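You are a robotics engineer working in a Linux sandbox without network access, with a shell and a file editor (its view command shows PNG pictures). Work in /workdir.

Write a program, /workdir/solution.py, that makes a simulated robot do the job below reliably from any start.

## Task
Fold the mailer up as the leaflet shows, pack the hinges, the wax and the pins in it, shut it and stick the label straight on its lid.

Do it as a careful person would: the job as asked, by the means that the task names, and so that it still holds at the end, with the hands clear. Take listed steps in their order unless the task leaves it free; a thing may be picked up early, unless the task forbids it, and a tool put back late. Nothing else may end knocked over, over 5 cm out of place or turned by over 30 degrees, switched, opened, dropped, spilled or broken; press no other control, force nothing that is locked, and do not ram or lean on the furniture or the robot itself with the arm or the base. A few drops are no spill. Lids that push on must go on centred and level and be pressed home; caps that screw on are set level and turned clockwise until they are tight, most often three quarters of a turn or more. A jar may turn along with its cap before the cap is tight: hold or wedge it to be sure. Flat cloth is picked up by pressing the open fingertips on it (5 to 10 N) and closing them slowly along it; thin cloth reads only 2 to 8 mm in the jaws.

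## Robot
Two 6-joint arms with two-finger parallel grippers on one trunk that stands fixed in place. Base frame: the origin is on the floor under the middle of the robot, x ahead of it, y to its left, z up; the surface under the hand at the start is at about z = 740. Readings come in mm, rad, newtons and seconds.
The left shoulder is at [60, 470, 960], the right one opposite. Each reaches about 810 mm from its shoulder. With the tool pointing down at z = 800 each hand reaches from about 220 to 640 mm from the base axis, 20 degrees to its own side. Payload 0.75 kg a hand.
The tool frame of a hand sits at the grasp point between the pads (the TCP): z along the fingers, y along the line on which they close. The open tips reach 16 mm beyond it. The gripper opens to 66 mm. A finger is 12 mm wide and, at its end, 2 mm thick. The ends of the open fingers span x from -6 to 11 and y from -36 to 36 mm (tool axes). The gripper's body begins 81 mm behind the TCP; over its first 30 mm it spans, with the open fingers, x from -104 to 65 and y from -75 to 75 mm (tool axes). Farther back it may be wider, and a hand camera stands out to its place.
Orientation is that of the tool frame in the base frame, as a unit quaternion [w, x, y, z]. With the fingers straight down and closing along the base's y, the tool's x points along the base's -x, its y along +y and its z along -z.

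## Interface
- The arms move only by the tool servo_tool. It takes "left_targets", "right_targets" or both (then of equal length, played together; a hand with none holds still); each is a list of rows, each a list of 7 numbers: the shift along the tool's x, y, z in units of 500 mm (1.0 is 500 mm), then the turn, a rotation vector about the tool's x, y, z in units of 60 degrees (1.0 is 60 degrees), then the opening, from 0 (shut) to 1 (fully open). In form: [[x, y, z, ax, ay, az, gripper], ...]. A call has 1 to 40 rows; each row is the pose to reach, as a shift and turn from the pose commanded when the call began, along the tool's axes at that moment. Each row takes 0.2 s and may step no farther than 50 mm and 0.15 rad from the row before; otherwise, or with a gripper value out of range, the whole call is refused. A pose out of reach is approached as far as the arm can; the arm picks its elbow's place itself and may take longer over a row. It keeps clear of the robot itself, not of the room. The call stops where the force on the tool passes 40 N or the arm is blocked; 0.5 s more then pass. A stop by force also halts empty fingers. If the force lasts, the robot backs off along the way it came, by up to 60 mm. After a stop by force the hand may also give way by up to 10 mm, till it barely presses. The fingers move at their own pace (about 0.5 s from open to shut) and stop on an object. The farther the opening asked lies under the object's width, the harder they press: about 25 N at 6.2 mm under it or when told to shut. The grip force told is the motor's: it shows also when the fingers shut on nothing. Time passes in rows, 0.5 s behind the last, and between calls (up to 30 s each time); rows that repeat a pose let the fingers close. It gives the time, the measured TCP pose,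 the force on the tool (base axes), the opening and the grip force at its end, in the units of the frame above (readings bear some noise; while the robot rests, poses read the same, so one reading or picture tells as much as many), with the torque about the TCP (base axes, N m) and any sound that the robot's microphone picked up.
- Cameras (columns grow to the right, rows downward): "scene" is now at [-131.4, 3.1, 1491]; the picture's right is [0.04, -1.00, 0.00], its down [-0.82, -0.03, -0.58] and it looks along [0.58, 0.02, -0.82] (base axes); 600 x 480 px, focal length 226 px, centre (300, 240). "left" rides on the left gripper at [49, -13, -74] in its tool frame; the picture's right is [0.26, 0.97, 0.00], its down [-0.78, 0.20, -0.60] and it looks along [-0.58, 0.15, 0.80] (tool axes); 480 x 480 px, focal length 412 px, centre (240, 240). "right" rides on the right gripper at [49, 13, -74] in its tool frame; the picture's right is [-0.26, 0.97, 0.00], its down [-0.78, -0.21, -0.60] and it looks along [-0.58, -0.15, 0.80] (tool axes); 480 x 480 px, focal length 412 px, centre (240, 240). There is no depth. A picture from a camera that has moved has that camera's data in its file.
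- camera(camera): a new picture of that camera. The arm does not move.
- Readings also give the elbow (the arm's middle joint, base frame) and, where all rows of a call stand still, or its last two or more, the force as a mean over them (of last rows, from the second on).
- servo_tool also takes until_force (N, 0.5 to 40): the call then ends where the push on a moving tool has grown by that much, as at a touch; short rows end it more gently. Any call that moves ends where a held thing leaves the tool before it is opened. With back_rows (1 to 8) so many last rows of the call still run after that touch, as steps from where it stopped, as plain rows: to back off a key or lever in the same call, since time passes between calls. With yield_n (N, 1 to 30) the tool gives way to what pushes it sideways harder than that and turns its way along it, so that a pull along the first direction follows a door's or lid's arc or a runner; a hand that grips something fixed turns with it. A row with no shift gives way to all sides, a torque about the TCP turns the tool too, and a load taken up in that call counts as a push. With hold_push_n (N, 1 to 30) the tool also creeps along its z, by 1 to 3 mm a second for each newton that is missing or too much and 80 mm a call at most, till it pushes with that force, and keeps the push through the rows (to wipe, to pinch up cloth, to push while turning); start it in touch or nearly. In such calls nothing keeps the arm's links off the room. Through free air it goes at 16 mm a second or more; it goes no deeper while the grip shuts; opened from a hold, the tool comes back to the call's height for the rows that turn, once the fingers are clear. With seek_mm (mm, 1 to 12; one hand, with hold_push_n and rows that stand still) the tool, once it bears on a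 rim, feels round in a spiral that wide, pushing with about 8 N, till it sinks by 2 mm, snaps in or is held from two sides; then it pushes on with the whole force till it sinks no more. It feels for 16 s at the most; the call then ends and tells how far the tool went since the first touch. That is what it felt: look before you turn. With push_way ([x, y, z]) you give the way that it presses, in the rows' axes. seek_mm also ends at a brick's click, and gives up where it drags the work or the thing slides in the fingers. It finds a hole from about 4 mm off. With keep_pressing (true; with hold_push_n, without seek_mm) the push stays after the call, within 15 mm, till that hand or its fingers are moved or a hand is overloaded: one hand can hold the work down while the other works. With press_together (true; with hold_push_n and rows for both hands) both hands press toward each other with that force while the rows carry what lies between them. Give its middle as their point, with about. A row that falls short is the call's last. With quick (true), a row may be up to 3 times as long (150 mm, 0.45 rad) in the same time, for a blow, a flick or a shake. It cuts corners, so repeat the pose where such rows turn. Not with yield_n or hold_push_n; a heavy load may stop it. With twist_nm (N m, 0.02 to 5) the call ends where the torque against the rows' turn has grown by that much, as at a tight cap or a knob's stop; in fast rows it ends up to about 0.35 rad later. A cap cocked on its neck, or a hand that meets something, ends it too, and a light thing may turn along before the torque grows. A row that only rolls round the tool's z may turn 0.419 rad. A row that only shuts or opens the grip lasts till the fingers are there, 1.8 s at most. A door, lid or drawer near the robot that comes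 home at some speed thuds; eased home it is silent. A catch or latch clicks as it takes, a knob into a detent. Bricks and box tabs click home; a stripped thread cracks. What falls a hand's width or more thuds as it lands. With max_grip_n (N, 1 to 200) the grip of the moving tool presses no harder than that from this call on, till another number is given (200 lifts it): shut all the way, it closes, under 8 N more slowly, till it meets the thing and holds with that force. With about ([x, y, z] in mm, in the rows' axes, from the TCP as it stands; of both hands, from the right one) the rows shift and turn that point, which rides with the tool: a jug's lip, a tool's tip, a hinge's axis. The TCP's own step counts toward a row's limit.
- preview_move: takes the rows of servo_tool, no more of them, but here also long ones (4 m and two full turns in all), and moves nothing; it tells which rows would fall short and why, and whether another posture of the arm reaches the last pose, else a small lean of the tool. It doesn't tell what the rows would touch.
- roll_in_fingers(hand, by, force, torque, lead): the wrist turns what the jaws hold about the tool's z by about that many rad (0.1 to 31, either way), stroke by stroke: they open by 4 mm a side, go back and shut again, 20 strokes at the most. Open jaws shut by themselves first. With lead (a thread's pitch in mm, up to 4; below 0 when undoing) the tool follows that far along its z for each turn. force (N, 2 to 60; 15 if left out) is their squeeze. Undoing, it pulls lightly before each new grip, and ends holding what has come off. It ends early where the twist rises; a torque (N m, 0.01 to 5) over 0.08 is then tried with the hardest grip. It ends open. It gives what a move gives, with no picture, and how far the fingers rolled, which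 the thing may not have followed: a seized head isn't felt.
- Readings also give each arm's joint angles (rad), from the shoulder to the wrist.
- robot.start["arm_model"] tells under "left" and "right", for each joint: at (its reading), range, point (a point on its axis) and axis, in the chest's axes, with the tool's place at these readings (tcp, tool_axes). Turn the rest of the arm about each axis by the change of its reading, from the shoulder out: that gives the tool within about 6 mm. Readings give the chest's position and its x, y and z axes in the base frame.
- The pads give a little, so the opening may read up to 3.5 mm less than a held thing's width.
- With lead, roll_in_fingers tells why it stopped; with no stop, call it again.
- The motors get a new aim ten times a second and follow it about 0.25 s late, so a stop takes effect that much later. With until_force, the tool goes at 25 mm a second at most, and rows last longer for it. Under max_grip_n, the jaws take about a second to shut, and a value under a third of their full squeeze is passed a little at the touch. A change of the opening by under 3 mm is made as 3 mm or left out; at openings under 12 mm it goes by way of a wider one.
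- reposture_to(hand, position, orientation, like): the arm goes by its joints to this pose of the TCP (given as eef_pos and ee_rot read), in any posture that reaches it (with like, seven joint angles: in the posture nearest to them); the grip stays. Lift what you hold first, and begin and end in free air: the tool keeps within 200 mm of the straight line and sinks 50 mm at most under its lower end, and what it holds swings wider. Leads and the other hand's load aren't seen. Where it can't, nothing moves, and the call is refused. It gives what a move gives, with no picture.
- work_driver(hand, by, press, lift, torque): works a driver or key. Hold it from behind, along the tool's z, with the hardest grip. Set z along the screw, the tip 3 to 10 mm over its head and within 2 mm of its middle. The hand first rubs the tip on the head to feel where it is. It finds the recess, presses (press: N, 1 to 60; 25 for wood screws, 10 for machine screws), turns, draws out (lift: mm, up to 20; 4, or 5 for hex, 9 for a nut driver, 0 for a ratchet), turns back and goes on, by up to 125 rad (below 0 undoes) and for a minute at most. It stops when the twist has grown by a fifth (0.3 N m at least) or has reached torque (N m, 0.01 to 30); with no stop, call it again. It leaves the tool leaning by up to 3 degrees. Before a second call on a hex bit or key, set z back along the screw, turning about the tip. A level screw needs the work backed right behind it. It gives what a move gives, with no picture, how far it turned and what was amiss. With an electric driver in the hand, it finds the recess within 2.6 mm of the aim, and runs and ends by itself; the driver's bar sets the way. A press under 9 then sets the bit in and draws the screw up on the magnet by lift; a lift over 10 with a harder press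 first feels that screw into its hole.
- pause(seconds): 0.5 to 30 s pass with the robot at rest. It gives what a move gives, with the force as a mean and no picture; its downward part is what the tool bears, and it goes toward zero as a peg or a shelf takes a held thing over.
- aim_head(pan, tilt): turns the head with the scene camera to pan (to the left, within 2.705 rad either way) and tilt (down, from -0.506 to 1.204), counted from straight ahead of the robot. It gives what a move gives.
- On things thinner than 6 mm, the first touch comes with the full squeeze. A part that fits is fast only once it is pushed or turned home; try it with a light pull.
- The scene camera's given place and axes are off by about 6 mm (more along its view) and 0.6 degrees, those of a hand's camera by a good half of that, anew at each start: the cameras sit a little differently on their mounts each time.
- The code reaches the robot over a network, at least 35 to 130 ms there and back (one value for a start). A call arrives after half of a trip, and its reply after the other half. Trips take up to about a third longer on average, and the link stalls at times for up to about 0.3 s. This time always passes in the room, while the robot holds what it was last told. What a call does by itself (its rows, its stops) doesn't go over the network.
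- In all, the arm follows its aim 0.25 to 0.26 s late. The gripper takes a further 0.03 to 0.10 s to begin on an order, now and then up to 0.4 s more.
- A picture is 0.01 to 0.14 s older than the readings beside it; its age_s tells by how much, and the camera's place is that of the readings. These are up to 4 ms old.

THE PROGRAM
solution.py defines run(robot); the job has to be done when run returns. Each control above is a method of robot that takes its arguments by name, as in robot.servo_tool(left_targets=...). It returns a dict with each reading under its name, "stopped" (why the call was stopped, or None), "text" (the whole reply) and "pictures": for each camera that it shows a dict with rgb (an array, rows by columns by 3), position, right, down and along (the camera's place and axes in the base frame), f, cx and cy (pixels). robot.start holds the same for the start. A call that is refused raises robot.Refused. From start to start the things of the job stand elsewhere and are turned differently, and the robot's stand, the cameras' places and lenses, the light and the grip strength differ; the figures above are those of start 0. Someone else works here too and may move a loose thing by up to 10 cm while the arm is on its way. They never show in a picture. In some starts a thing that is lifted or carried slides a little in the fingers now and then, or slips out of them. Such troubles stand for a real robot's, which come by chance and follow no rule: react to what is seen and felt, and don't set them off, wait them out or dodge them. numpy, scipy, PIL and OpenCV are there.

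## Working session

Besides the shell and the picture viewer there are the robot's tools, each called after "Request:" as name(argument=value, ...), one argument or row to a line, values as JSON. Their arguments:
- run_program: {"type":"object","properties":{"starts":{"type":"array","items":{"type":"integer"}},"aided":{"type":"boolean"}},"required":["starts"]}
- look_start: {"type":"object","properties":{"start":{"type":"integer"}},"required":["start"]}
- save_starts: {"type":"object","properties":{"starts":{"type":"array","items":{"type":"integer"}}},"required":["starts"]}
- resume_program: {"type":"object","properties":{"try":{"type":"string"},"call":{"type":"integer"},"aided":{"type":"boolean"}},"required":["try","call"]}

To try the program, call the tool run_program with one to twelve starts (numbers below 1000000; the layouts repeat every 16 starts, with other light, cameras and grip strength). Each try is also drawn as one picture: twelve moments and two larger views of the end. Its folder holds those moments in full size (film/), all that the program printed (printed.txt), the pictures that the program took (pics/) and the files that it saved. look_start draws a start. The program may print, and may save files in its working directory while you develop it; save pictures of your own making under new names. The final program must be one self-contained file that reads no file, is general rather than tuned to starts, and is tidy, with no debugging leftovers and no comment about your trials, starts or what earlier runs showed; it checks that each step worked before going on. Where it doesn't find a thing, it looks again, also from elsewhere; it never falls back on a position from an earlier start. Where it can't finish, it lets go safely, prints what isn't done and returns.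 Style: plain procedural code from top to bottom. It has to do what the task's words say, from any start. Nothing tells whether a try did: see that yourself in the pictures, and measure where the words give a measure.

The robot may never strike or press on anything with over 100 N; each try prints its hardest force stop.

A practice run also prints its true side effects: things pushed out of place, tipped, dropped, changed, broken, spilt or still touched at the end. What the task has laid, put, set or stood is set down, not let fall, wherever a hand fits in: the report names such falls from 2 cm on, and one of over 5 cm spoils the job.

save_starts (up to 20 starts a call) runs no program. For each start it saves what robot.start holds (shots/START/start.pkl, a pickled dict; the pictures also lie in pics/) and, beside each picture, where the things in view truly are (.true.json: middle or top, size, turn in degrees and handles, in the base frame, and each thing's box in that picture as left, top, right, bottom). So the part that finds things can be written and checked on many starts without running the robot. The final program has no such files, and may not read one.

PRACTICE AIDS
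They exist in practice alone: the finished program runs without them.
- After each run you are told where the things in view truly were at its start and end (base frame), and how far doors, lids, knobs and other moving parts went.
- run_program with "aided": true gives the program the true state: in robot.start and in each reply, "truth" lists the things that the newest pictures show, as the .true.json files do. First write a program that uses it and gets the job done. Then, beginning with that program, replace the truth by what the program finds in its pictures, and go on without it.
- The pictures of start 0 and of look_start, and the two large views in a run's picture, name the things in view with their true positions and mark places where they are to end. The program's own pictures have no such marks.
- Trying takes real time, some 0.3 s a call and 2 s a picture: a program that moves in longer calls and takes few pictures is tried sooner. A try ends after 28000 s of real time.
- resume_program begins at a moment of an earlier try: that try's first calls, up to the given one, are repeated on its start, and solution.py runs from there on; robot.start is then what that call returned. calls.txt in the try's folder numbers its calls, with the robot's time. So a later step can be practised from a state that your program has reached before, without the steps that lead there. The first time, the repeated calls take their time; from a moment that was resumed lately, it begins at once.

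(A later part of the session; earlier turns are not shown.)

```bash
cd /workdir; cat dev/p8_fold.py dev/p99_run.py
```

```text
def with_push(point, push):
    return (*point[:3], np.asarray(push, float), point[4])


def with_grip(point, width):
    return (*point[:2], width / 66, *point[3:])


def shifted(point, shift):
    return (point[0] + shift, *point[1:])


def backed(point, distance):
    return shifted(point, -distance * point[1][:, 2])


def press_on(h, point, force=12):
    travel(h, shifted(point, 60 * UP), shifted(point, 10 * UP))
    settle(h)
    move(h, point, with_push(point, -force * UP), step=5)


def lift_off(*hands, height=90):
    """Takes the push off where the hands have got to, and lifts them."""
    poses = {h: true_fk(h, joints(h)) for h in hands}
    together({h: [at(p + lift * UP, R, np.zeros(3)) for lift in (4, height)] for h, (p, R) in poses.items()}, 20)


def plan_slide(path, failures):
    """The hold that takes the mailer farthest along the path, and each hand's way points. Holds that have failed count for less."""
    best, turned = (0,), np.abs(wrap(path[:, 2] - path[0, 2])) > 0.15
    for number, (kind, hands, strains) in enumerate(slide_holds(path)):
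        jumps = np.max([np.abs(np.diff(ik(h, p, R), axis=0, prepend=ik(h, p[:1], R[:1]))).max(1) for h, (p, R, *_) in hands.items()], 0)
        n = np.argmax(np.r_[(strains > 0.99) | (jumps > 2) | (turned & (kind == 'fingers')), True])
        ways = {h: [(p[k], R[k], *rest) for k in range(n)] for h, (p, R, *rest) in hands.items()}
        best = max(best, ((n - 1) * 0.3 ** failures.count(number), -strains[:n].max(initial=0) - (kind == 'fingers'), number, kind, ways), key=lambda option: option[:2])
    if best[0] <= 0:
        raise Failed('no hand can slide the mailer on')
    return best[2:]


def drag(ways):
    """Fingertips press on the card and pull it along."""
    for h in HANDS:
        press_on(h, ways[h][0]) if h in ways else park(h)
    pulls = {h: [with_push(b, 5.5 * (b[0] - a[0]) / max(np.linalg.norm(b[0] - a[0]), 8) - 12 * UP) for a, b in zip(way, way[1:])] for h, way in ways.items()}
    count = len(next(iter(pulls.values())))
    for k in range(0, count - 1, 4):
        together({h: pull[k:min(k + 4, count - 1)] for h, pull in pulls.items()})
    follow({h: pull[-1:] for h, pull in pulls.items()}, 5)


def carry_along(h, points):
    """The jaws take a standing panel by its edge and draw the mailer along."""
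    park(other(h))
    travel(h, with_grip(backed(points[0], 45), 44), with_grip(points[0], 44))
    settle(h)
    jaws(h, 0, 15)
    move(h, *points[1:], step=12)
    settle(h)
    jaws(h, 44)
    move(h, with_grip(backed(points[-1], 40), 44))


def slide(path, failures):
    """Slides the mailer along the path, as far as one hold will take it. Tells whether that was all the way."""
    path = np.vstack([here(), path[min(len(path) - 1, 1):]])
    number, kind, ways = plan_slide(path, failures)
    (h, points), bumped = next(iter(ways.items())), False
    try:
        carry_along(h, points) if kind == 'jaws' else drag(ways)
    except Bumped:
        bumped = True
    p, R = true_fk(h, joints(h))
    reached = np.argmin([np.linalg.norm(p - p1) + 100 * np.linalg.norm(logm(R.T @ R1)) for p1, R1, *_ in points]) if bumped else len(points) - 1
    S['box'].update(zip(('x', 'y', 'yaw'), path[reached]))
    back_out() if bumped else lift_off(*ways)
    locate()
    if gap(here()[0], path[len(points) - 1]) > 0.6 * gap(path[0], path[len(points) - 1]):
        failures.append(number)
    return len(points) == len(path)


def bring(jobs, later=(), also=()):
    """Sees to it that the mailer lies where one of the jobs can be done, and those in also. Gives that job's number."""
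    there, failures = True, []
    for slides in range(16):
        strains = [job_strain(job, here())[0] for job in jobs]
        if max([min(strains)] + [job_strain(job, here())[0] for job in also if slides < 8]) < (0.93 if there else 0.6):
            return int(np.argmin(strains))
        for h in HANDS:
            park(h)
        map_things(look('scene'))
        path = route(jobs, later, also)
        if len(path) < 3 and min(strains) < 0.93:
            return int(np.argmin(strains))
        there = slide(path, failures)
    raise Failed('the mailer could not be brought to a place for the next step')


def work(what, left, action, tries=4, needed=True):
    """Goes at a step, with a new look after each go, till nothing of it is left."""
    for _ in range(tries):
        parts = left()
        if not parts:
            return
        try:
            action(parts)
        except (Bumped, S['robot'].Refused):
            back_out()
        locate()
    if needed and left():
        raise Failed(what)


def under(angle, *panels):
    return [panel for panel in panels if S['box'][panel] < angle]


def lying(*flaps):
    """Those of the flaps whose free edge lies too low for a fingertip to get under it."""
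    heights = rims(S['box'])[0][:, 2] - TABLE
    return [flap for flap in flaps if heights[RIM_OWNER == flap].max() < 11]


def pinch_up(flaps):
    """Pinches a flat flap's edge against the card, and tips the hand so that the edge lifts and stays a little raised."""
    flap = flaps[bring([[pinch_ways(flap)] for flap in flaps], {'tuck': [back_job()], 'front': [front_job()]}.get(flaps[0], [ear_job('back ear' + end) for end in '-+']))]
    h, way = choose([pinch_ways(flap)])
    (p, R0, _, _, tip), _, (_, R1, _, _, _) = room(way)
    foot, spin = p + R0 @ tip, logm(R0.T @ R1) / 38

    def tipped(degrees, width, grip, force=20):
        return at(foot, R0 @ expm(spin * degrees), tip * [1, width / 66, 1], grip / 66, -force * UP)

    park(other(h))
    travel(h, shifted(tipped(0, 66, 66, 0), 7 * UP))
    settle(h)
    move(h, tipped(0, 66, 66, 0), tipped(0, 66, 66, 6), step=4)
    jaws(h, 58, 25)
    foot = where(h, tip * [1, 58 / 66, 1]) * [1, 1, 0] + foot * UP
    S['aim'][h] = joints(h)
    move(h, tipped(0, 58, 58, 6), tipped(0, 58, 58))
    S['trim'][h] = (S['aim'][h] - joints(h)) * [0, 0, 0, 1, 0, 0]
    jaws(h, 50, 10)
    w = S['reply'][h + '_gripper_width'] + 1.5
    move(h, *[tipped(a, w, w - 8) for a in (1, 2, 3, 4, 6, 9, 13, 17)], tipped(23, w - 1, w - 8), tipped(38, w - 2, w - 8, 16))
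    held = S['reply'][h + '_gripper_force'] > 2.5
    wait(6 if held else 0.5)
    move(h, tipped(38, w - 2, w + 2, 6))
    S['trim'][h] = np.zeros(6)
    lift_off(h, height=60)
    S['box'][flap] = 18.0 * held


def lift_flaps(*flaps):
    work('a flap would not lift off the table', lambda: lying(*flaps), pinch_up, 3 + 2 * len(flaps))


def follow(ways, most):
    """Takes hands through their way points against springy loads: what a hand falls short, it makes up by pushing, up to a force."""
    extra, stages = {h: np.zeros(3) for h in ways}, list(zip(*ways.values()))
    for k, goals in enumerate(stages):
        for _ in range(5 if k == len(stages) - 1 else 2):
            together({h: [with_push(goal, goal[3] + extra[h])] for h, goal in zip(ways, goals)})
            worst = 0
            for h, (p, R, _, _, tip) in zip(ways, goals):
                short, J = p + R @ tip - where(h, tip), jacobian(h, S['aim'][h], tip)[:3]
                short[2] *= short[2] > 0 or where(h, tip)[2] > TABLE + 10
                short -= np.clip(short, -1.2, 1.2)
                push = extra[h] + 800 * np.linalg.solve(J / STIFFNESS @ J.T, short)
                extra[h], worst = push * most / max(np.linalg.norm(push), most), max(worst, np.linalg.norm(short))
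            if worst < (1.5 if k == len(stages) - 1 else 4):
                break


def stroke(h, points, most=5):
    follow({h: points}, most)


def take_up(job):
    """The other hand holds the mailer down, and the working hand goes to the beginning of its way."""
    h, way, holder = choose(job)
    points, holder = room(way), room(holder)
    park(h)
    press_on(other(h), holder[0], 15)
    travel(h, shifted(points[0], 15 * UP), points[0])
    settle(h)
    return h, points, holder


def draw_back(h, *points):
    move(h, *[with_push(point, (0, 0, 0)) for point in points], step=15)
    park(h)
    lift_off(other(h))


def fold_back(_):
    """Folds the back wall well past upright, since card springs back; the holding hand meanwhile bends the lid out of the way."""
    lift_flaps('tuck')
    bring([back_job()], [[pinch_ways('front')], front_job()])
    raised = S['box']['back'] > 17
    h, points, holder = take_up([[way[12 * raised:] for way in back_ways()], back_job()[1]])
    if not raised:
        stroke(h, points[1:9])
        wait(6)
        move(h, *points[9:13], step=18)
    move(h, *points[-8:-6], step=12)
    stroke(h, points[-6:], 10)
    move(other(h), with_push(holder[1], -12 * UP), step=8)
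    wait(8)
    draw_back(h, points[-4], points[-7], points[-8])
    S['box'].update({'back': 85.0, 'lid': -34.0})


def fold_front(_):
    lift_flaps('front')
    bring([front_job()])
    h, points, _ = take_up(front_job())
    stroke(h, points[1:], 10)
    wait(8)
    draw_back(h, points[7], points[5])
    S['box']['front'] = 85.0


def fold_ear(ears):
    ready = [ear for ear in ears if ear.startswith('back') or 'back ear' + ear[-1] not in ears]
    ear = ready[bring([ear_job(ear) for ear in ready], [ear_job(ear) for ear in ears if ear not in ready] + [[square_ways()], roll_job('-'), roll_job('+')])]
    h, points, _ = take_up(ear_job(ear))
    stroke(h, points[1:], 4)
    wait(8)
    draw_back(h, points[6], points[5], points[3])
    S['box'].update({ear: 88.0, ear.split()[0]: 79.0})


def square_up(_):
    """Draws the ears of one end together, which sets the front and back walls upright."""
    bring([[square_ways()]], [roll_job('-'), roll_job('+')])
    h, way = choose([square_ways()])
    park(other(h))
    press_on(h, room(way)[0], 10)
    jaws(h, 36, 10)
    lift_off(h)
    S['box'].update(front=85.0, back=85.0)


def unrolled():
    return [end for end in '-+' if S['box']['outer' + end] < 78 or S['box']['top' + end] + S['box']['inner' + end] < 155]


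def roll_side(ends):
    """One hand rolls the side over and pins it by its ridge; the other squeezes the inner wall upright; then the ridge is pressed till the tabs click."""
    lift_flaps(*['inner' + end for end in ends])
    end = ends[bring([roll_job(end) for end in ends], [pack_job()] * (len(ends) == 1))]
    h, points, helper = take_up(roll_job(end))
    g, ridge, inward, clicks = other(h), points[-1], -crease('outer' + end)[1], S['clicks']
    stroke(h, points[1:-1])
    move(h, ridge, step=9)
    lift_off(g, height=15)
    move(g, *helper[1:4], max_grip_n=15)
    settle(g)
    for point in helper[4:7]:
        move(g, point, step=9)
    move(h, with_push(shifted(ridge, 14 * UP), (0, 0, 0)), step=5)
    move(g, with_grip(helper[7], 18), step=5, max_grip_n=30)
    jaws(g, 0, 30)
    jaws(g, 15, 6)
    move(h, with_push(ridge, (0, 0, 0)), step=3)
    for force in range(8, 27, 2):
        move(h, with_push(ridge, inward - force * UP), step=5)
        if S['clicks'] >= clicks + 2 or S['reply'][h + '_force'][2] > 31:
            break
    jaws(g, 50)
    lift_off(g, height=60)
    lift_off(h, height=40)
    park(g)
    if S['clicks'] > clicks:
        S['box'].update({panel + end: 89.0 for panel in ('outer', 'top', 'inner', 'front ear', 'back ear')}, front=88.0, back=88.0)
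    else:
        S['box'].update({'outer' + end: 45.0, 'top' + end: 45.0, 'inner' + end: 45.0})


def turn_flap(h, points):
    """Takes a flap of the lid in the jaws, turns it through the way points and holds it there for a while."""
    travel(h, with_push(with_grip(backed(points[0], 50), 48), 0 * UP), with_push(with_grip(points[0], 48), 0 * UP))
    settle(h)
    jaws(h, 0, 20)
    stroke(h, points[1:])
    wait(3)


def fold_wing(wings):
    wing = wings[bring([wing_job(wing[-1]) for wing in wings], [tuck_job(), shut_job(), label_job()])]
    h, way, holder = choose(wing_job(wing[-1]))
    points = room(way)
    park(h)
    press_on(other(h), room(holder)[0])
    turn_flap(h, points[:7])
    move(h, points[5], points[4], step=12)
    jaws(h, 24)
    move(h, with_grip(backed(points[4], 55), 24), with_grip(points[7], 24), points[7], points[8], step=15)
    settle(h)
    stroke(h, points[9:])
    wait(5)
    move(h, *points[12:8:-1], step=6)
    draw_back(h, points[8], points[7])
    S['box'][wing] = 87.0


def fold_tuck(_):
    """The last step at which the mailer can still be moved, so its place has to suit those that follow."""
    bring([tuck_job()], also=[shut_job(), label_job()] if S['box']['lid'] < -10 else [])
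    h, way = choose(tuck_job())
    points = room(way)
    park(other(h))
    turn_flap(h, points[:7])
    stroke(h, points[7:])
    move(h, with_push(points[-1], 0 * UP))
    jaws(h, 30)
    move(h, with_push(with_grip(backed(points[-1], 55), 30), 0 * UP))
    S['box'].update(lid=2.0, tuck=60.0)


def tuck_in(_):
    """One hand holds the lid half shut while the other bends the flap under it; then the lid is rocked down with the flap behind the front wall."""
    h, way, cradle = choose(shut_job(S['box']['lid'], S['box']['tuck']))
    g, points, cradle = other(h), room(way), room(cradle)
    park(h)
    travel(g, backed(cradle[0], 110))
    travel(h, points[0])
    settle(h)
    stroke(h, points[1:5])
    move(g, backed(cradle[0], 12), step=12)
    settle(g)
    move(g, cradle[0], step=4)
    move(h, points[5], step=6)
    follow({h: points[6:9], g: cradle[:1] * 3}, 14)
    follow({h: [with_push(point, S['push'][h]) for point in points[9:]], g: [with_push(point, S['push'][g]) for point in cradle[1:4]]}, 10)
    together({h: [with_push(backed(points[-1], 40), 0 * UP)], g: [with_push(cradle[3], S['push'][g] * UP)]})
    stroke(g, [with_push(point, S['push'][g]) for point in cradle[4:]], 10)
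    move(g, backed(cradle[-1], 30))
    park(g)
    S['box'].update(lid=86.0, tuck=88.0)


def press_lid():
    h, way = choose([lid_press_ways()])
    points = room(way)
    park(other(h))
    travel(h, points[0])
    settle(h)
    stroke(h, points[1:], 12)
    lift_off(h)
    S['box'].update(lid=91.0, tuck=88.0)


def run(robot):
    begin(robot)
    S['box'] = dict({panel: 0.0 for panel in PANELS}, x=420.0, y=100.0, yaw=0.0)
    try:
        calibrate('left')
        clear_table()
        if len(blank_views('right')[0]) < 100:
            locate()
            bring([middle_job()], [[pinch_ways('tuck')], back_job()])
        calibrate('right')
        find_label()
        locate()
        work('the back wall does not stand', lambda: under(70, 'back'), fold_back)
        work('the front wall does not stand', lambda: under(70, 'front'), fold_front)
        lift_flaps('inner-', 'inner+')
        work('an ear does not stay in', lambda: under(65, 'back ear-', 'front ear-', 'back ear+', 'front ear+'), fold_ear, 10)
        work('the walls lean out', lambda: under(81, 'front', 'back'), square_up, 2, needed=False)
        work('a side wall does not lock', unrolled, roll_side, 7)
        for name in SLOTS:
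            pack(name)
        locate()
        work('a wing of the lid does not stay in', lambda: under(79, 'wing-', 'wing+'), fold_wing, 6)
        work('the tuck flap does not stay bent', lambda: under(48, 'tuck'), fold_tuck)
        work('the lid does not stay shut', lambda: under(78, 'lid'), tuck_in)
        press_lid()
        locate()
        stick_label()
        print('Done: the mailer is folded, packed, shut and labelled.')
    except (Failed, Bumped, robot.Refused) as reason:
        print('Not done, from this step on:', reason)
    back_out()
```

```bash
cd /workdir; cat dev/p5_plan.py dev/p7_look.py dev/p9_pack.py
```

```text
def lean(azimuth, elevation, roll, tilt=0.0):
    """The tool with its body toward an azimuth, at an elevation; roll 0 has the camera on top; tilt tips it toward the mailer's front."""
    back, e = rot_z(np.radians(azimuth))[:, 0], np.radians(elevation)
    return turn([1, 0, 0], tilt) @ frame(-np.cos(e) * back - np.sin(e) * UP, np.cos(e) * UP - np.sin(e) * back) @ rot_z(np.radians(roll))


def room(points, box=None):
    """Way points given in the mailer's frame (from the middle of its floor's card), as way points of the room."""
    M, origin = placed('floor', box)
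    return [(origin + M @ p, M @ R, grip, M @ push, tool_point) for p, R, grip, push, tool_point in points]


def height_at(points, heights):
    column, row = np.moveaxis(np.round(cells(points)).astype(int), -1, 0)
    return heights[np.clip(row, 0, heights.shape[0] - 1), np.clip(column, 0, heights.shape[1] - 1)]


def strain(h, p, R, load=0.0, heights=True):
    """For runs of poses (along the last axis): how near they come to the arm's limits. Under 1 they are in easy reach and clear of things."""
    q = ik(h, p, R) - S['cal'][h][:6]
    wrist = p - 200 * R[..., 2] - shoulder(h)
    over = [(np.hypot(wrist[..., 0], wrist[..., 1]) - 500) / (80 + 0.25 * np.minimum(wrist[..., 2] + 15, 0)), (np.linalg.norm(wrist, axis=-1) - 530) / 60,
            (q[..., 2] - 2.3) / 0.5, (np.abs(q[..., 3]) - 1.5) / 1.2, (q[..., 4] - 1.6) / 0.45, (0.8 - q[..., 4]) / 0.55, (np.abs(q[..., 5]) - 2.2) / 0.65]
    over.append(load * np.abs(np.cross(wrist, R[..., 2])[..., 2]) / np.hypot(wrist[..., 0], wrist[..., 1]) / 8)
    body = p[..., None, :] + np.vstack([BODY, TIP]) @ R.swapaxes(-1, -2)
    things = height_at(body, S['bulk'])
    things = things * (heights | (things > 40))
    hits = ((things > 0) & (body[..., 2] < TABLE + 1.1 * things + 6)) | ((body[..., 0] < 200) & (body[..., 2] < 858))
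    off_table = (body[..., -1, 2] < TABLE + 6) & (height_at(body[..., -1, :], S['table']) == 0)
    worst = np.maximum(np.max(over, 0), 9 * (hits.any(-1) | off_table)).max(-1)
    return np.maximum(worst, 9 * (np.abs(np.diff(q, axis=-2)) > 2.5).any((-1, -2)))


def strain_at(h, points, places):
    """The strain of way points in the mailer's frame, with the mailer at each of the places (x, y, yaw)."""
    M, origin = rot_z(places[:, 2])[:, None], np.c_[places[:, :2], np.full(len(places), TABLE + 1.5)][:, None]
    p, R = np.array([point[0] for point in points]), np.array([point[1] for point in points])
    return strain(h, origin + (M @ p[..., None])[..., 0], M @ R, np.array([20.0 * (point[3][2] < -15) for point in points]))


def here():
    return np.array([[S['box'][k] for k in ('x', 'y', 'yaw')]])


def other(h):
    return HANDS[h == 'left']


def best_ways(job, places):
    """A job lists, for the working hand and then for the helping one, the ways it could go. Gives, for each working hand, the strains of all ways."""
    barred, job = (other(job[-1]), job[:-1]) if job[-1] in HANDS else (None, job)
    wrists = [np.mean([p - 200 * R[:, 2] for way in ways for p, R, *_ in way], 0) for ways in job]
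    apart = (rot_z(places[:, 2]) @ (wrists[0] - wrists[-1]))[:, 1]
    return {h: [np.array([strain_at(hand, way, places) for way in ways]) + 9 * ((apart * SIDE[h] < -90) | (h == barred)) for hand, ways in zip((h, other(h)), job)] for h in HANDS}


def job_strain(job, places):
    """A tuple lists jobs of which any one will do."""
    if len(places) > 2000:
        return np.concatenate([job_strain(job, part) for part in np.array_split(places, 2)])
    if isinstance(job, tuple):
        return np.min([job_strain(variant, places) for variant in job], 0)
    return np.min([np.max([part.min(0) for part in parts], 0) for parts in best_ways(job, places).values()], 0)


def choose(job):
    """The working hand and the easiest way for each hand, with the mailer where it is."""
    job = min(job, key=lambda variant: job_strain(variant, here())[0]) if isinstance(job, tuple) else job
    table = best_ways(job, here())
    h = min(HANDS, key=lambda hand: max(part.min() for part in table[hand]))
    return [h] + [ways[part.argmin()] for ways, part in zip(job, table[h])]


GRID = np.stack(np.meshgrid(np.arange(245, 530, 15.0), np.arange(-105, 316, 15.0), np.radians(np.arange(-180, 180, 7.5)), indexing='ij'), -1)


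def gap(a, b):
    """How far two places of the mailer are apart, in steps of the grid."""
    return np.hypot(np.linalg.norm((a - b)[..., :2], axis=-1) / 15, wrap((a - b)[..., 2]) / np.radians(7.5))


def crowding(places):
    """For the mailer at each place: 0 where it is free, 1 where it would nudge a small box, more where it may not go."""
    points = np.vstack([rims(at_origin(S['box']))[0][::5], [(u, v, TABLE) for u in (-104, 104) for v in (-60, 60)]])
    points = points @ rot_z(places[:, 2]).swapaxes(1, 2) + np.c_[places[:, :2], np.zeros(len(places))][:, None]
    things = height_at(points, S['heights'])
    things = np.where(points[..., 2] < TABLE + things + 8, things, 0).max(1)
    on_table = height_at(points[:, -4:], S['table']).all(1)
    return np.where((things > 40) | (points[..., 0] < np.where(points[..., 2] > TABLE + 60, 210, 140)).any(1) | ~on_table, 100, things > 0)


def route(jobs, later, also):
    """A way over the table to a place where one of the jobs and all in also can be done with ease; more jobs and the later ones are a gain."""
    places, shape = GRID.reshape(-1, 3), GRID.shape[:3]
    toll = 1 + 12 * np.array([crowding(row.reshape(-1, 3)) for row in GRID]).reshape(shape)
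    steps = [step for step in np.ndindex(3, 3, 3) if step != (1, 1, 1)]

    def neighbours(values, outside):
        padded = np.pad(np.pad(values, ((1, 1), (1, 1), (0, 0)), constant_values=outside), ((0, 0), (0, 0), (1, 1)), 'wrap')
        return np.array([padded[i:, j:, k:][:shape[0], :shape[1], :shape[2]] for i, j, k in steps])

    grips, turning = 0, np.array([k != 1 for _, _, k in steps])[:, None, None, None]
    for kind, _, strains in slide_holds(GRID[toll < 100]):
        grip = np.zeros(shape, np.float32)
        grip[toll < 100] = np.clip((0.95 - strains) / 0.3, 0, 1)
        grips = grips + np.minimum(grip, neighbours(grip, 0)) * ((kind != 'fingers') | ~turning)
    prices = (toll + 0.6 / (grips + 0.002)) * np.linalg.norm(np.array(steps) - 1, axis=1)[:, None, None, None]
    cost = np.where(gap(GRID, here()[0]) < 1.1, 0, np.inf)
    for _ in range(70):
        options = neighbours(cost, np.inf) + prices
        cost = np.minimum(cost, options.min(0))
    came = np.argmin(options, 0)
    open_places = np.flatnonzero((toll.ravel() < 100) & (cost.ravel() < 2500))
    strains = np.array([job_strain(job, places[open_places]) for job in jobs])
    open_places, strains = open_places[strains.min(0) < 0.93], strains[:, strains.min(0) < 0.93]
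    if not len(open_places):
        raise Failed('there is no free place on the table for the next step')
    worst = np.max([strains.min(0)] + [np.minimum(job_strain(job, places[open_places]), 2) for job in also], 0)
    score, going = cost.ravel()[open_places] * 0.5 + 10 * (toll.ravel()[open_places] > 1) + 40 * worst ** 2 + 100 * (worst > 0.93) - 14 * (strains < 0.75).sum(0), 1
    for job in later:
        going = np.minimum(going, np.clip((0.95 - job_strain(job, places[open_places])) / 0.25, 0, 1))
        score -= 12 * going
    node, path = np.array(np.unravel_index(open_places[score.argmin()], cost.shape)), []
    while not path or cost[last] > 0:
        last = tuple(node)
        path.insert(0, GRID[last])
        node = (node + steps[came[last]] - 1) % cost.shape


def viewpoints(h, targets, distances, lowest):
    """Reachable poses of a hand, clear of everything, from which its camera looks at one of the targets; with their joint angles."""
    draw, (offset, axes) = S['dice'].uniform, S['mount'][h]
    R = np.array([lean(draw(-180, 180), draw(48, 90), draw(-180, 180)) for _ in range(2500)])
    along = R @ axes[:, 2]
    p = np.array(targets)[S['dice'].integers(len(targets), size=len(R))] - along * draw(*distances, (len(R), 1)) - R @ offset
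    body = p[:, None] + np.vstack([BODY, TIP]) @ R.swapaxes(1, 2)
    clear = cKDTree(rims(S['box'])[0]).query(body)[0].min(1) > 70
    good = clear & (along[:, 2] < -np.sin(np.radians(lowest))) & (strain(h, p[:, None], R[:, None]) < 0.75) & (body[..., 2].min(1) > TABLE + 95) & (p[:, 1] * SIDE[h] > -170)
    return p[good], R[good], ik(h, p[good], R[good])


def look_from(h, p, R):
    travel(h, at(p, R, np.zeros(3), 1))
    return look(h)


def look_down(h, target, distance):
    """A picture of a point from as nearly straight above as the hand can get."""
    offset, axes = S['mount'][h]
    ways = [(frame(lean(azimuth, elevation, 0)[:, 2], rot_z(np.radians(spin))[:, 0]) @ axes.T, (90 - elevation) / 40)
            for spin in range(0, 360, 20) for azimuth, elevation in [(0, 90)] + [(a, e) for e in (78, 66, 54) for a in range(0, 360, 45)]]
    R = np.array([R for R, _ in ways])
    p = target - distance * R @ axes[:, 2] - R @ offset
    near = cKDTree(rims(S['box'])[0]).query(p[:, None] + np.vstack([BODY, TIP + [0, 35, 0], TIP - [0, 35, 0]]) @ R.swapaxes(1, 2))[0].min(1) < 40
    strains = strain(h, p[:, None], R[:, None]) + 9 * near
    k = np.argmin(np.where(strains < 0.95, np.maximum(strains, 0.5) + [price for _, price in ways] + 0.05 * np.abs(ik(h, p, R) - S['aim'][h]).max(1), 99 + strains))
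    return look_from(h, p[k], R[k]) if strains[k] < 0.95 else look(h)


def find_in_scene(turns, within):
    """With both hands out of the way, finds the mailer roughly in the scene camera's picture and maps what stands round it."""
    for h in HANDS:
        park(h)
    view, box = look('scene'), S['box']
    _, box['x'], box['y'], box['yaw'] = spot_mailer(view, box['yaw'] + np.radians(np.arange(-turns, turns + 1, 4)), within)
    new_place()
    add_fit(fit_view(view, box, (4, 3, 2)), 30, 0.3)
    map_things(view)
    return view


def add_fit(fit, count, share):
    """Corrects the mailer's place by a fitted view, if enough of the outline was found in it."""
    if fit is None or fit['good'] < count or fit['share'] < share:
        return False
    S['places'][-1]['fits'].append(fit)
    adjust(False)
    return True


def blank_views(h):
    return viewpoints(h, [spot('floor', u, v) for u in (-60, 0, 60) for v in (-20, 50, 120)], (230, 300), 48)


def calibrate(h, count=14):
    """Looks at the flat blank from many postures, and learns from that where the hand and its camera really are."""
    for _ in range(3):
        find_in_scene(180, 400)
        cal, (p, R, q) = dict(S['cal']), blank_views(h)
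        if len(p) < count:
            break
        weighted, chosen, known = q * [2, 2, 2, 1.2, 1.5, 0.6], [int(np.argmin(R[:, 2] @ S['mount'][h][1][:, 2]))], 0
        while len(chosen) < count:
            chosen.append(int(np.linalg.norm(weighted[:, None] - weighted[chosen], axis=-1).min(1).argmax()))
        k = chosen[0]
        while chosen:
            k = min(chosen, key=lambda i: np.abs(q[i] - q[k]).max())
            chosen.remove(k)
            view = look_from(h, p[k], R[k])
            box = S['box'] if known > 2 else dict(S['box'], **dict(zip(('x', 'y', 'yaw'), spot_mailer(view, S['box']['yaw'] + np.radians(np.arange(-12, 13, 3)))[1:])))
            fit = fit_view(view, box, (25, 15, 8, 4, 3, 3))
            if fit and fit['good'] > 55 and fit['share'] > 0.55:
                S['places'][-1]['fits'].append(fit)
                known += 1
                if known in (1, 2, 4, 7):
                    adjust(True)
        misfit, place = adjust(True), S['places'][-1]
        before = here()[0]
        find_in_scene(180, 400)
        if known > count / 2 and misfit < 1 and np.linalg.norm((here()[0] - before)[:2]) < 10 and abs(wrap(here()[0, 2] - before[2])) < 0.05:
            S['trained'].append(h)
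            return
        place['fits'], S['cal'] = [], cal
    raise Failed('the %s hand cannot get a good look at the mailer' % h)


def locate(h=None):
    """Finds the mailer's place and the angles of its panels by a hand's camera from two sides; where that fails, it searches more widely."""
    box = S['box']
    for search in range(4):
        if search:
            find_in_scene(40 if search < 2 else 180, 250)
        choices = {hand: viewpoints(hand, [spot('floor', 0, 15)], (290, 400), 52) for hand in S['trained']}
        if h is None or search or len(choices[h][0]) < 40:
            h = max(choices, key=lambda hand: len(choices[hand][0]))
        park(other(h))
        p, R, q = choices[h]
        cost, views = np.abs(q - S['aim'][h]).max(1), []
        for _ in range(min(2, len(p))):
            views.append(look_from(h, p[cost.argmin()], R[cost.argmin()]))
            cost -= np.linalg.norm((p + R @ S['mount'][h][0] - views[-1]['eye'])[:, :2], axis=1) / 60
        if views and measure(views):
            return
    raise Failed('the mailer cannot be seen well enough')


def measure(views):
    box = S['box']
    _, box['x'], box['y'], box['yaw'] = max(spot_mailer(view, box['yaw'] + np.radians(np.arange(-24, 25, 3))) for view in views)
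    sync()
    new_place()
    return sum([add_fit(fit_view(view, box, (14, 8, 4, 3, 3)), 40, 0.35) for view in views]) > 0


SLOTS = {'wax': 0, 'hinges': -45, 'pins': 46}


def item_searches(name):
    """Where to look for a small box: where it was last, where the scene camera shows its colour, in the mailer, then all over."""
    if name in S['items']:
        yield S['items'][name][0][:2]
    for h in HANDS:
        park(h)
    yield from item_spots(look('scene'), name)
    yield here()[0, :2]
    yield from (np.array([x, y]) for y in (430, 580, 280, 130) for x in (320, 450, 580))


def find_item(name):
    """Finds a small box by the left hand's camera from straight above it."""
    park('right')
    for target in item_searches(name):
        for _ in range(3):
            item, miss = item_in(look_down('left', np.r_[target, TABLE + 20], 260), name)
            if item is None:
                break
            if miss < 3.2 + 3 * in_mailer(item) and np.linalg.norm(item[0][:2] - target) < 45:
                S['items'][name] = item
                return item
            target = item[0][:2]
    raise Failed('the %s cannot be found' % name)


def grasp_at(place, size, R):
    """The fingertips round a small box, with the tool turned by R in the box's own frame."""
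    return at([*place[:2], TABLE + place[3] + size[2] - 12], rot_z(place[2]) @ R, grip=(size[1] + 18) / 66)


def ease(*points):
    return max(strain('left', np.array([p, p + 70 * UP]), np.array([R, R]), heights=False) for p, R, *_ in points)


def low_over(size):
    """A rule for travel that carries a small box no higher than the things on the way ask for."""
    heights, points = S['heights'].copy(), rims(S['box'])[0]
    column, row = np.round(cells(points)).astype(int).T
    np.maximum.at(heights, (row, column), points[:, 2] - TABLE)
    heights = cv2.dilate(np.maximum(heights, 26), disk(10))
    parts = np.vstack([BODY, [(x, y, 30 + size[2] - 26) for x in (-40, 0, 40) for y in (-20, 20)]])
    return lambda p, R: (TABLE + 16 + height_at(p + parts @ R.T, heights) - (p + parts @ R.T)[:, 2]).max()


def shift_item(name, item, grasp, target):
    """Takes a small box from one way point to another. Where it has been moved or is lost on the way, the hand just rises."""
    h, size = 'left', item[1]
    travel(h, shifted(grasp, 45 * UP))
    settle(h)
    view, top = look(h), item_corners(*item)[:4]
    inside = project(view, np.vstack([top.mean(0), 0.6 * top.mean(0) + 0.4 * top]))
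    if np.nanmean(sample(item_mask(view, name, 50).astype(np.float32), inside)) < 0.7:
        return
    move(h, grasp, step=10)
    settle(h)
    if abs(jaws(h, 0, 12) - size[1]) < 6:
        target = with_grip(target, 0)
        travel(h, shifted(target, 62 * UP), lift=low_over(size))
        for height in (28, 0):
            settle(h)
            if S['reply'][h + '_gripper_width'] > size[1] - 8:
                move(h, shifted(target, height * UP), step=7)
        S['items'][name] = np.r_[where(h)[:2], item[0][2] + np.arctan2(*(target[1] @ grasp[1].T)[1::-1, 0]), 0], size
    jaws(h, size[1] + 5)
    move(h, at(where(h) + 75 * UP, aimed(h)[1]), step=10)


def set_aside(name, item):
    """Sets a small box down on a free spot at the left, if there is one."""
    for h in HANDS:
        park(h)
    map_things(look('scene'))
    reach, (place, size) = np.hypot(MAP_X - 60, MAP_Y - 470), item
    free = (cv2.erode(S['free'] * S['table'], disk(15)) > 0) & (reach > 270) & (reach < 520) & (MAP_Y > 480)
    if free.any():
        k = np.where(free, np.minimum(MAP_Y, 640) - 0.4 * np.abs(MAP_X - 400), -np.inf).argmax()
        turns = [(rot_z(half) @ turn([0, 1, 0], pitch) @ DOWN, abs(pitch) / 100) for half in (0, np.pi) for pitch in (0, -15, 15, -30, 30)]
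        R, _ = min(turns, key=lambda option: max(ease(grasp_at(place, size, option[0])), 0.5) + option[1])
        targets = [(grasp_at((MAP_X.flat[k], MAP_Y.flat[k], yaw, 0), size, R), abs(np.sin(yaw)) / 2) for yaw in np.radians(range(0, 360, 15))]
        target, _ = min(targets, key=lambda option: max(ease(option[0]), 0.6) + option[1] + 9 * (ease(option[0]) > 0.95))
        if ease(grasp_at(place, size, R), target) < 1:
            shift_item(name, item, grasp_at(place, size, R), target)


def clear_table():
    """Sets the small boxes that lie near the blank farther left, so that it has room to turn."""
    for name in ITEMS:
        find_item(name)
    for name in sorted(ITEMS, key=lambda name: -S['items'][name][0][1]):
        for _ in range(3):
            if S['items'][name][0][1] < 470:
                set_aside(name, S['items'][name])
                find_item(name)


def slot_ways(name, size):
    """A small box in the jaws, set down across the mailer's floor."""
    return [[at([SLOTS[name], 2, size[2] - 10], lean(-90, elevation, roll), grip=0)] for elevation, roll in ((90, 0), (80, 0), (70, 0), (70, 180))]


def pack_job():
    return [[sum(ways, []) for ways in zip(*[slot_ways(name, ITEMS[name]) for name in SLOTS])], 'left']


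def packed(name):
    corners = in_box_frame(item_corners(*S['items'][name]))
    return abs(corners[:, 0].mean() - SLOTS[name]) < 10 and np.abs(corners[:, 1]).max() < 55


def pack(name):
    """Puts a small box into its slot, and looks whether it lies there."""
    for tries in range(6):
        place, size = item = find_item(name)
        if packed(name):
            return
        if tries:
            locate('left')
        bring([pack_job()], [wing_job('-'), wing_job('+'), tuck_job(), shut_job(), label_job()])
        pairs = [(grasp_at(place, size, rot_z(half) @ way[0][1]), room(way)[0]) for way in slot_ways(name, size) for half in (-np.pi / 2, np.pi / 2)]
        try:
            grasp, target = min(pairs, key=lambda pair: ease(*pair))
            park('right')
            shift_item(name, item, grasp, target) if ease(grasp) < 1 else set_aside(name, item)
        except (Bumped, S['robot'].Refused):
            back_out()
    raise Failed('the %s could not be packed' % name)
```

```bash
cd /workdir; cat dev/dbg.py dev/sm.py; cat dev/p1_kin.py | head -70
```

```text
import pickle, time, traceback
np.set_printoptions(precision=1, suppress=True, linewidth=250)
NAMES = {'front wall': 'front', 'back wall': 'back', 'lid': 'lid', 'tuck flap': 'tuck'}
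for a_, b_ in (('left ', '-'), ('right ', '+')):
    NAMES.update({a_ + k: v + b_ for k, v in {'front ear': 'front ear', 'back ear': 'back ear', 'outer wall': 'outer', 'wall top': 'top', 'inner wall': 'inner', 'lid wing': 'wing'}.items()})
D = dict(depth=0, t0=time.time(), peek=True, sync=True, nv=0)
def log(*a):
    with open('log.txt', 'a') as f: print('%4d' % getattr(S.get('robot'), 'n', 0), ' ' * D['depth'], *a, file=f)
def note(reply):
    S.setdefault('T', {}).update({t['name']: t for t in reply.get('truth', [])})
    if reply.get('truth'):
        S['fresh'] = {t['name'] for t in reply['truth']}; S.setdefault('age', {}).update({t['name']: getattr(S.get('robot'), 'n', 0) for t in reply['truth']})
def true_box():
    T = S.get('T', {}); box = dict(S['box'], **{k: T['mailer ' + n]['now'] for n, k in NAMES.items() if 'mailer ' + n in T})
    m, age = T.get('mailer'), S.get('age', {})
    if m and min(age.get('mailer %s wall top' % k, 0) for k in ('left', 'right')) > age.get('mailer', 0) and box['outer-'] > 80 and box['outer+'] > 80:
        a, b = (np.array(T['mailer %s wall top' % k]['centre'][:2]) for k in ('left', 'right'))
        m = dict(centre=(a + b) / 2, yaw=np.degrees(np.arctan2(*(b - a)[::-1])), tilt=0)
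    if m: box.update(x=m['centre'][0], y=m['centre'][1], yaw=np.radians(m['yaw']), tilt=m['tilt'])
    return box
def fresh(k, within=6):
    return any(v == k and S['robot'].n - S.get('age', {}).get('mailer ' + n, -99) <= within for n, v in NAMES.items())
def sync():
    if D['sync']: S['box'].update({k: v for k, v in true_box().items() if k in PANELS and fresh(k)})
def truth(cam='scene'):
    S['robot'].camera(camera=cam)
SHORT = lambda k: k.replace('front ', 'f').replace('back ', 'b').replace('outer', 'o').replace('inner', 'i').replace('top', 't').replace('wing', 'w').replace('ear', 'e')
def state(b=None):
    t = b is None; b = b or true_box()
    return '(%.0f %.0f %.0f%s) ' % (b['x'], b['y'], np.degrees(wrap(b['yaw'])), ' t%d' % b['tilt'] if b.get('tilt') else '') + ' '.join('%s%s%.0f' % (SHORT(k), ':' if not t or fresh(k) else '?', b[k]) for k in PANELS if abs(b[k]) > 3.5 and not (k[-1] in '+-' and k[:4] != 'wing' and b['outer' + k[-1]] > 85 and b['inner' + k[-1]] > 84 and k[:5] != 'inner'))
def brief(h, tag='', pt=TIP):
    p, R = aimed(h); M = rot_z(S['box']['yaw'])
    log(tag, h[0], 'e', np.round(M.T @ (where(h, pt) - p - R @ pt)).astype(int), 'F', np.round(M.T @ np.array(S['reply'][h + '_force'])).astype(int), 'g', round(S['reply'][h + '_gripper_width']), round(S['reply'][h + '_gripper_force']), state())
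class Counted:
    def __init__(self, robot, n): self.robot, self.n, self.start, self.Refused = robot, n, robot.start, robot.Refused
    def __getattr__(self, name):
        def call(**k):
            try: r = getattr(self.robot, name)(**k)
            except self.Refused as e: log('REFUSED', e); raise
            self.n += 1
            note(r)
            if name == 'camera': D['raw'] = r['pictures'][k['camera']]['rgb']
            snd = [x for x in r['text'].split('\n') if 'sound' in x or 'click' in x or 'heard' in x or 'short by' in x]
            if snd or r.get('stopped'): log('!', r.get('stopped'), str(snd)[:160])
            return r
        return call
def mark(name):
    pickle.dump((S['robot'].n, {k: v for k, v in S.items() if k not in ('robot', 'reply', 'heights', 'bulk', 'table', 'free')}, {k: S[k].astype(np.int16) for k in ('heights', 'bulk', 'table', 'free') if k in S}), __import__('gzip').open('mark_%d.pkl' % S['robot'].n, 'wb'))
def restore(robot, run, n):
    import glob, gzip
    folder = glob.glob('/workdir/runs/%s*' % run)[0]
    k = max(k for k in (int(f.split('_')[-1][:-4]) for f in glob.glob(folder + '/mark_*.pkl')) if k <= n)
    _, s, m = pickle.load(gzip.open(folder + '/mark_%d.pkl' % k, 'rb'))
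    S.update(s, robot=Counted(robot, n), reply=getattr(robot, 'start', None)); S.update({k: v.astype(np.float32 if k in ('heights', 'bulk') else np.uint8) for k, v in m.items()})
    S.setdefault('bent', {h: np.zeros(6) for h in HANDS})
    if k < n:
        S['box'].update(pickle.load(open(folder + '/views_%04d.pkl' % n, 'rb'))['got'])
        for h in HANDS if S['reply'] else (): take_stock(h)
def shot(h, name, box=None):
    v = look(h); im = np.ascontiguousarray(np.asarray(v['raw'], np.uint8)[..., ::-1])
    for k, sh in SHAPES.items():
        R, p = placed(k, box); P = np.c_[sh, np.zeros(len(sh))] @ R.T + p
        for a, b in zip(P, np.roll(P, -1, 0)):
            L = np.linspace(a, b, 12); L = L[(L - v['eye']) @ v['axes'][:, 2] > 15]
            if len(L) > 1: cv2.polylines(im, [np.round(project(v, L).clip(-3000, 3000) * 16).astype(np.int32)], False, (0, 0, 255), 1, cv2.LINE_AA, 4)
    for g in HANDS:
        for s in (-1, 1): cv2.circle(im, tuple(np.round(project(v, where(g, TIP + [0, s * S['reply'][g + '_gripper_width'] / 2, 0])).clip(-3000, 3000)).astype(int).tolist()), 3, (255, 255, 0), 1)
    cv2.putText(im, name, (5, 20), 0, 0.6, (255, 0, 0), 2); cv2.imwrite('shot_%04d.png' % S['robot'].n, im)
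    return v
def lab():
    L = S['T'].get('label'); b = true_box()
    return L and ('label' + '?' * ('label' not in S['fresh']), rot_z(-b['yaw']) @ (np.array(L['centre']) - [b['x'], b['y'], TABLE]), round(wrap(L['yaw'] - np.degrees(b['yaw']), 360)), L['tilt'])
def hook(name, before=None, after=None, nest=True):
    f = globals()[name]
    def g(*a, **k):
        if before: before(*a, **k)
        D['depth'] += nest
        try: r = f(*a, **k)
        except (Failed, Bumped) as e: log('X', name, e); raise
        finally: D['depth'] -= nest
        if after: after(r, *a, **k)
        return r
    globals()[name] = g
def _step(name):
    def before(*a, **k): mark(name); log(name.upper(), *[x for x in a if isinstance(x, (str, list))], 't=%d' % (time.time() - D['t0']))
    hook(name, before)
for n_ in 'calibrate clear_table pinch_up fold_back fold_front fold_ear square_up roll_side pack fold_wing fold_tuck tuck_in press_lid stick_label press_label back_out'.split(): _step(n_)
def _look(view, name): view['raw'] = D.get('raw')
hook('look', after=_look)
def _premeasure(views): D['prior'] = dict(S['box'])
def _measured(ok, views):
    b, box = true_box(), S['box']; D['nv'] += 1
    keep = [dict({k: v[k] for k in ('name', 'f', 'centre', 'given', 'joints', 'eye', 'axes')}, jpg=cv2.imencode('.jpg', np.asarray(v['raw'], np.uint8), [cv2.IMWRITE_JPEG_QUALITY, 95])[1]) for v in views]
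    pickle.dump(dict(views=keep, prior=D['prior'], true=b, fresh=[k for k in PANELS if fresh(k)], cal=S['cal'], mount=S['mount'], items=S['items'], got=dict(box)), open('views_%04d.pkl' % S['robot'].n, 'wb'))
    off = ' '.join('%s%+.0f' % (SHORT(k), box[k] - b[k]) for k in PANELS if fresh(k) and abs(box[k] - b[k]) > 5)
    log('seen' if ok else 'UNSEEN', views[0]['name'][0], np.array([box['x'] - b['x'], box['y'] - b['y'], np.degrees(wrap(box['yaw'] - b['yaw']))]), [round(float(f['share']), 1) for f in S['places'][-1]['fits']], state() if S.get('T') else state(box), off and '| ' + off)
hook('measure', _premeasure, _measured)
hook('route', after=lambda r, *a: log('route', len(r), r[-1] * [1, 1, 57.3]))
def _plan(r, path, f):
    n = len(next(iter(r[2].values()))); log('slide', r[1], r[0], *[h[0] for h in r[2]], '%d/%d' % (n, len(path)), path[n - 1] * [1, 1, 57.3])
hook('plan_slide', after=_plan)
hook('drag', after=lambda r, ways: log('  end', *[x for h in ways for x in (np.round(where(h, ways[h][0][4]) - aimed(h)[0] - aimed(h)[1] @ ways[h][0][4]), np.round(S['push'][h]), np.round(S['reply'][h + '_force']))]))
hook('choose', after=lambda r, job: log('by', r[0], '%.2f' % job_strain(job, here())[0]))
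hook('adjust', after=lambda r, learn: D.update(misfit=r) if learn else None)
hook('calibrate', after=lambda r, h: log('cal %.2f' % D['misfit'], [sum(f['name'] == h for f in p['fits']) for p in S['places']], np.degrees(S['cal'][h][:6]), S['cal'][h][6:9], S['cal'][h][12:15]), nest=False)
def _item(r, name):
    t = S['T'].get(name); log('item', name, r[0][:2], r[1][2], t and (r[0][:2] - t['centre'][:2], round(wrap(np.degrees(r[0][2]) - t['yaw'], 180)), t['foot_top_z'], t['tilt']), in_box_frame(item_corners(*r)).mean(0)[:2] if in_mailer(r) else '')
hook('find_item', after=_item)
hook('item_in', after=lambda r, view, name: r[1] > 2.5 and log('item?', name, round(r[1], 1)))
hook('shift_item', lambda name, item, grasp, target: log('shift', name, '%.2f %.2f' % (ease(grasp), ease(target)), target[0]))
hook('jaws', after=lambda r, h, w, *a: w == 0 and log('grip', h[0], r, S['reply'][h + '_gripper_force']))
def _stroke(r, h, points, *a):
    if D['peek'] and S.get('T'): truth()
    brief(h, 'stroke %.0fN' % np.linalg.norm(S['push'][h]), points[-1][4])
hook('stroke', after=_stroke)
def _label(r):
    L = S['T'].get('label'); log('label', S['label'] * [1, 1, 57.3], L and (S['label'][:2] - L['centre'][:2], round(wrap(np.degrees(S['label'][2]) - L['yaw'], 360), 1)), len(S['label_grips']))
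hook('find_label', after=_label)
hook('peel_label', lambda grip: log('peel', grip, S['label_grips'][grip]))
hook('label_error', after=lambda r, c: log('label off', rot_z(-S['box']['yaw']) @ r[0], round(r[1], 1), lab()))
hook('snap', after=lambda r, *a: r[1] < 0.6 and log('snap share', r[1]))
_run, _begin = run, begin
def begin(robot):
    _begin(robot); note(robot.start)
def run(robot):
    try: _run(Counted(robot, 0))
    except Exception: log(traceback.format_exc()); raise
    log('END t=%d' % (time.time() - D['t0']), state() if S.get('T') else '', lab() if S.get('T') else '')
def go_on(robot, options):
    """options: (try, call, keyword of the line of run to begin with)"""
    import glob
    for name, n, word in options:
        line = open(glob.glob('/workdir/runs/%s*' % name)[0] + '/calls.txt').read().split('\n')[n - 1].split()
        if abs(float(line[1]) - robot.start['t']) < 0.3: break
    else: raise Exception('no such moment %s' % robot.start['t'])
    restore(robot, name, n); note(robot.start); log('RESUME', name, n)
    src = open('/workdir/dev/p99_run.py').read(); body = src[src.index('    try:'):].split('\n')
    k = next(i for i, l in enumerate(body) if word in l)
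    try: exec('if 1:\n' + '\n'.join(body[:1] + body[k:]), dict(globals(), robot=robot))
    except Exception: log(traceback.format_exc()); raise
    log('END t=%d' % (time.time() - D['t0']), state() if S.get('T') else '', lab() if S.get('T') else '')
_work = work
def work(what, left, action, tries=4, needed=True):
    return _work(what, left, action, min(tries, len(left()) + D.get('spare', 9)), needed)
WATCH = {'roll_side': 'helper', 'fold_wing': 'scene', 'fold_tuck': 'scene', 'tuck_in': 'scene', 'press_lid': 'scene'}
def _watching(name):
    f = globals()[name]
    def g(*a):
        D['watch'] = name; D['hand'] = None
        try: return f(*a)
        finally: D['watch'] = None
    globals()[name] = g
for n_ in WATCH: _watching(n_)
def _quiet(name):
    f = globals()[name]
    def g(*a, **k):
        w, D['watch'] = D.get('watch'), None
        try: return f(*a, **k)
        finally: D['watch'] = w
    globals()[name] = g
for n_ in 'bring locate lift_flaps take_up lift_off travel press_on draw_back back_out settle'.split(): _quiet(n_)
hook('choose', after=lambda r, job: D.update(hand=r[0]), nest=False)
def _watch(tag):
    if not (D.get('watch') and D.get('hand') and S.get('T')): return
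    h = D['hand']; before = true_box()
    truth(other(h) if WATCH[D['watch']] == 'helper' else 'scene')
    b = true_box(); M, o = placed('floor'); out = []
    for g in (h, other(h)):
        if where(g)[2] < TABLE + 260: out += [g[0], np.round(M.T @ (where(g) - o)).astype(int), np.round(M.T @ (where(g) - aimed(g)[0] - aimed(g)[1] @ TIP)).astype(int), 'F', np.round(M.T @ np.array(S['reply'][g + '_force'])).astype(int), 'g%.0f/%.0f' % (S['reply'][g + '_gripper_width'], S['reply'][g + '_gripper_force'])]
    keys = [k for k in PANELS if (k[:3] in ('out', 'top', 'inn') and 3 < b['outer' + k[-1]]) == (D['watch'] == 'roll_side') and (k[:3] in ('out', 'top', 'inn')) == (D['watch'] == 'roll_side') and 'ear' not in k and k not in ('front', 'back') and fresh(k, 0)]
    log('w', tag, *out, '|', np.round(M.T @ [b['x'] - S['box']['x'], b['y'] - S['box']['y'], 0])[:2].astype(int), round(np.degrees(wrap(b['yaw'] - S['box']['yaw']))), *['%s%.0f' % (SHORT(k), b[k]) for k in keys])
hook('together', after=lambda r, *a: D.get('watch') != 'roll_side' and _watch('t'), nest=False)
hook('move', after=lambda r, *a, **k: _watch('m'), nest=False)
hook('jaws', after=lambda r, *a: _watch('j'), nest=False)
import sys, re, glob
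# sm.py run-glob from to : compact log
pat = sys.argv[1]; a = sys.argv[2] if len(sys.argv) > 2 else '0'; b = sys.argv[3] if len(sys.argv) > 3 else '99999'; keep = sys.argv[4] if len(sys.argv) > 4 else ''
for r in sorted(glob.glob('/workdir/runs/' + pat)):
    out, last, on = [], {}, False
    for l in open(r + '/log.txt'):
        m = re.match(r' *(\d+) +(.*)', l)
        if not m:
            if on: out.append(l.rstrip())
            continue
        n, t = int(m[1]), re.sub(' +', ' ', m[2])
        on = on or (n >= int(a) if a.isdigit() else re.match(a, t))
        if on and (n > int(b) if b.isdigit() else re.match(b, t)): break
        w = t.split()[0]
        def delta(t):
            def f(m):
                old = last.get(m[1]); v = int(m[3])
                if m[2] == '?' or (old is not None and abs(old - v) < 4): return ''
                if w != 'stroke': last[m[1]] = v
                return ' %s%d' % (m[1][:2] if m[1][-1] not in '+-' else m[1], v)
            return re.sub(r' ([a-z]+[-+]?)([:?])(-?\d+)', f, t)
        if w in ('seen', 'UNSEEN', 'stroke'): t = delta(t)
        if not on: continue
        if w in ('end', 'route', 'grip', 'item', 'w', 'by', 'X') and w not in keep.split(','): continue
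        if w == 'seen' and 'err' not in keep: t = re.sub(r'seen . \[[^]]*\] \[[^]]*\] ', '=', t)
        if w == 'slide': t = re.sub(r'slide (.)\w+ \d+ ([lr ]+) (\S+) \[ *(\S+) +(\S+) +(\S+) *\]', lambda m: '%s%s%s>%.0f,%.0f,%.0f' % (m[1], m[2].replace(' ', ''), m[3], *map(float, m.groups()[3:])), t)
        if w == 'stroke': t = re.sub(r'stroke (\S+) (.) e (\[.*?\]) F (\[.*?\]) g \d+ \d+', r'S\2\1\3', t).replace('[ ', '[')
        t = t.replace('the force on the tool passed its limit at', '').replace('(the readings are from after the stop); the commanded pose is now the measured one', '').replace('stopped in ', '').replace('; the commanded pose is now the measured one', '')
        if w.isupper() and len(w) > 2: t = '\n%d ' % n + re.sub(r" t=\d+|['\[\]]", '', t)[:28]
        elif w == 'w' or 'nl' in keep: t = '\n%d ' % n + t
        out.append(t.strip(' '))
    print('==', r.split('/')[-1], ' '.join(out))
import numpy as np
import cv2
from scipy.ndimage import map_coordinates
from scipy.optimize import least_squares
from scipy.spatial import cKDTree
from scipy.spatial.transform import Rotation as Rot

HANDS = ('left', 'right')
SIDE = {'left': 1, 'right': -1}
TABLE = 740.0
UP = np.array([0.0, 0.0, 1.0])
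DOWN = np.diag([-1.0, 1.0, -1.0])
JOINTS = [0, 1, 3, 4, 5, 6]
STIFFNESS = np.array([50.0, 265.0, 227.0, 14.0, 40.0, 10.0])
LAG = np.radians([0.14, 0.75, 0.44, 0.18, 0.18, 0.16])
TIP = np.array([2.0, 0.0, 16.0])
BODY = np.array([(x, y, z) for xs, ys, zs in (((-18, 25), (-76, 76), (-100, -76)), ((62,), (-25, 25), (-92, -74)), ((-108,), (-28, 0, 28), (-138, -98)), ((-25, 29), (-58, 58), (-48,)))
                 for x in xs for y in ys for z in zs], float)
S = {}


class Failed(Exception):
    pass


class Bumped(Exception):
    pass


def unit(v):
    v = np.asarray(v, float)
    return v / np.linalg.norm(v)


def expm(v):
    return cv2.Rodrigues(np.asarray(v, float))[0]


def logm(R):
    return Rot.from_matrix(R).as_rotvec()


def turn(axis, degrees):
    return expm(unit(axis) * np.radians(degrees))


def rot_y(a):
    c, s, R = np.cos(a), np.sin(a), np.zeros(np.shape(a) + (3, 3))
    R[..., 1, 1], R[..., 0, 0], R[..., 2, 2], R[..., 0, 2], R[..., 2, 0] = 1, c, c, s, -s
    return R


def rot_z(a):
    c, s, R = np.cos(a), np.sin(a), np.zeros(np.shape(a) + (3, 3))
    R[..., 2, 2], R[..., 0, 0], R[..., 1, 1], R[..., 1, 0], R[..., 0, 1] = 1, c, c, s, -s
    return R


def wrap(a, period=2 * np.pi):
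    return (a + period / 2) % period - period / 2


def frame(z, x_hint):
    z = unit(z)
    x = unit(np.asarray(x_hint, float) - z * np.dot(x_hint, z))
    return np.array([x, np.cross(z, x), z]).T


def shoulder(h):
    return np.array([60.0, 470.0 * SIDE[h], 960.0])
```

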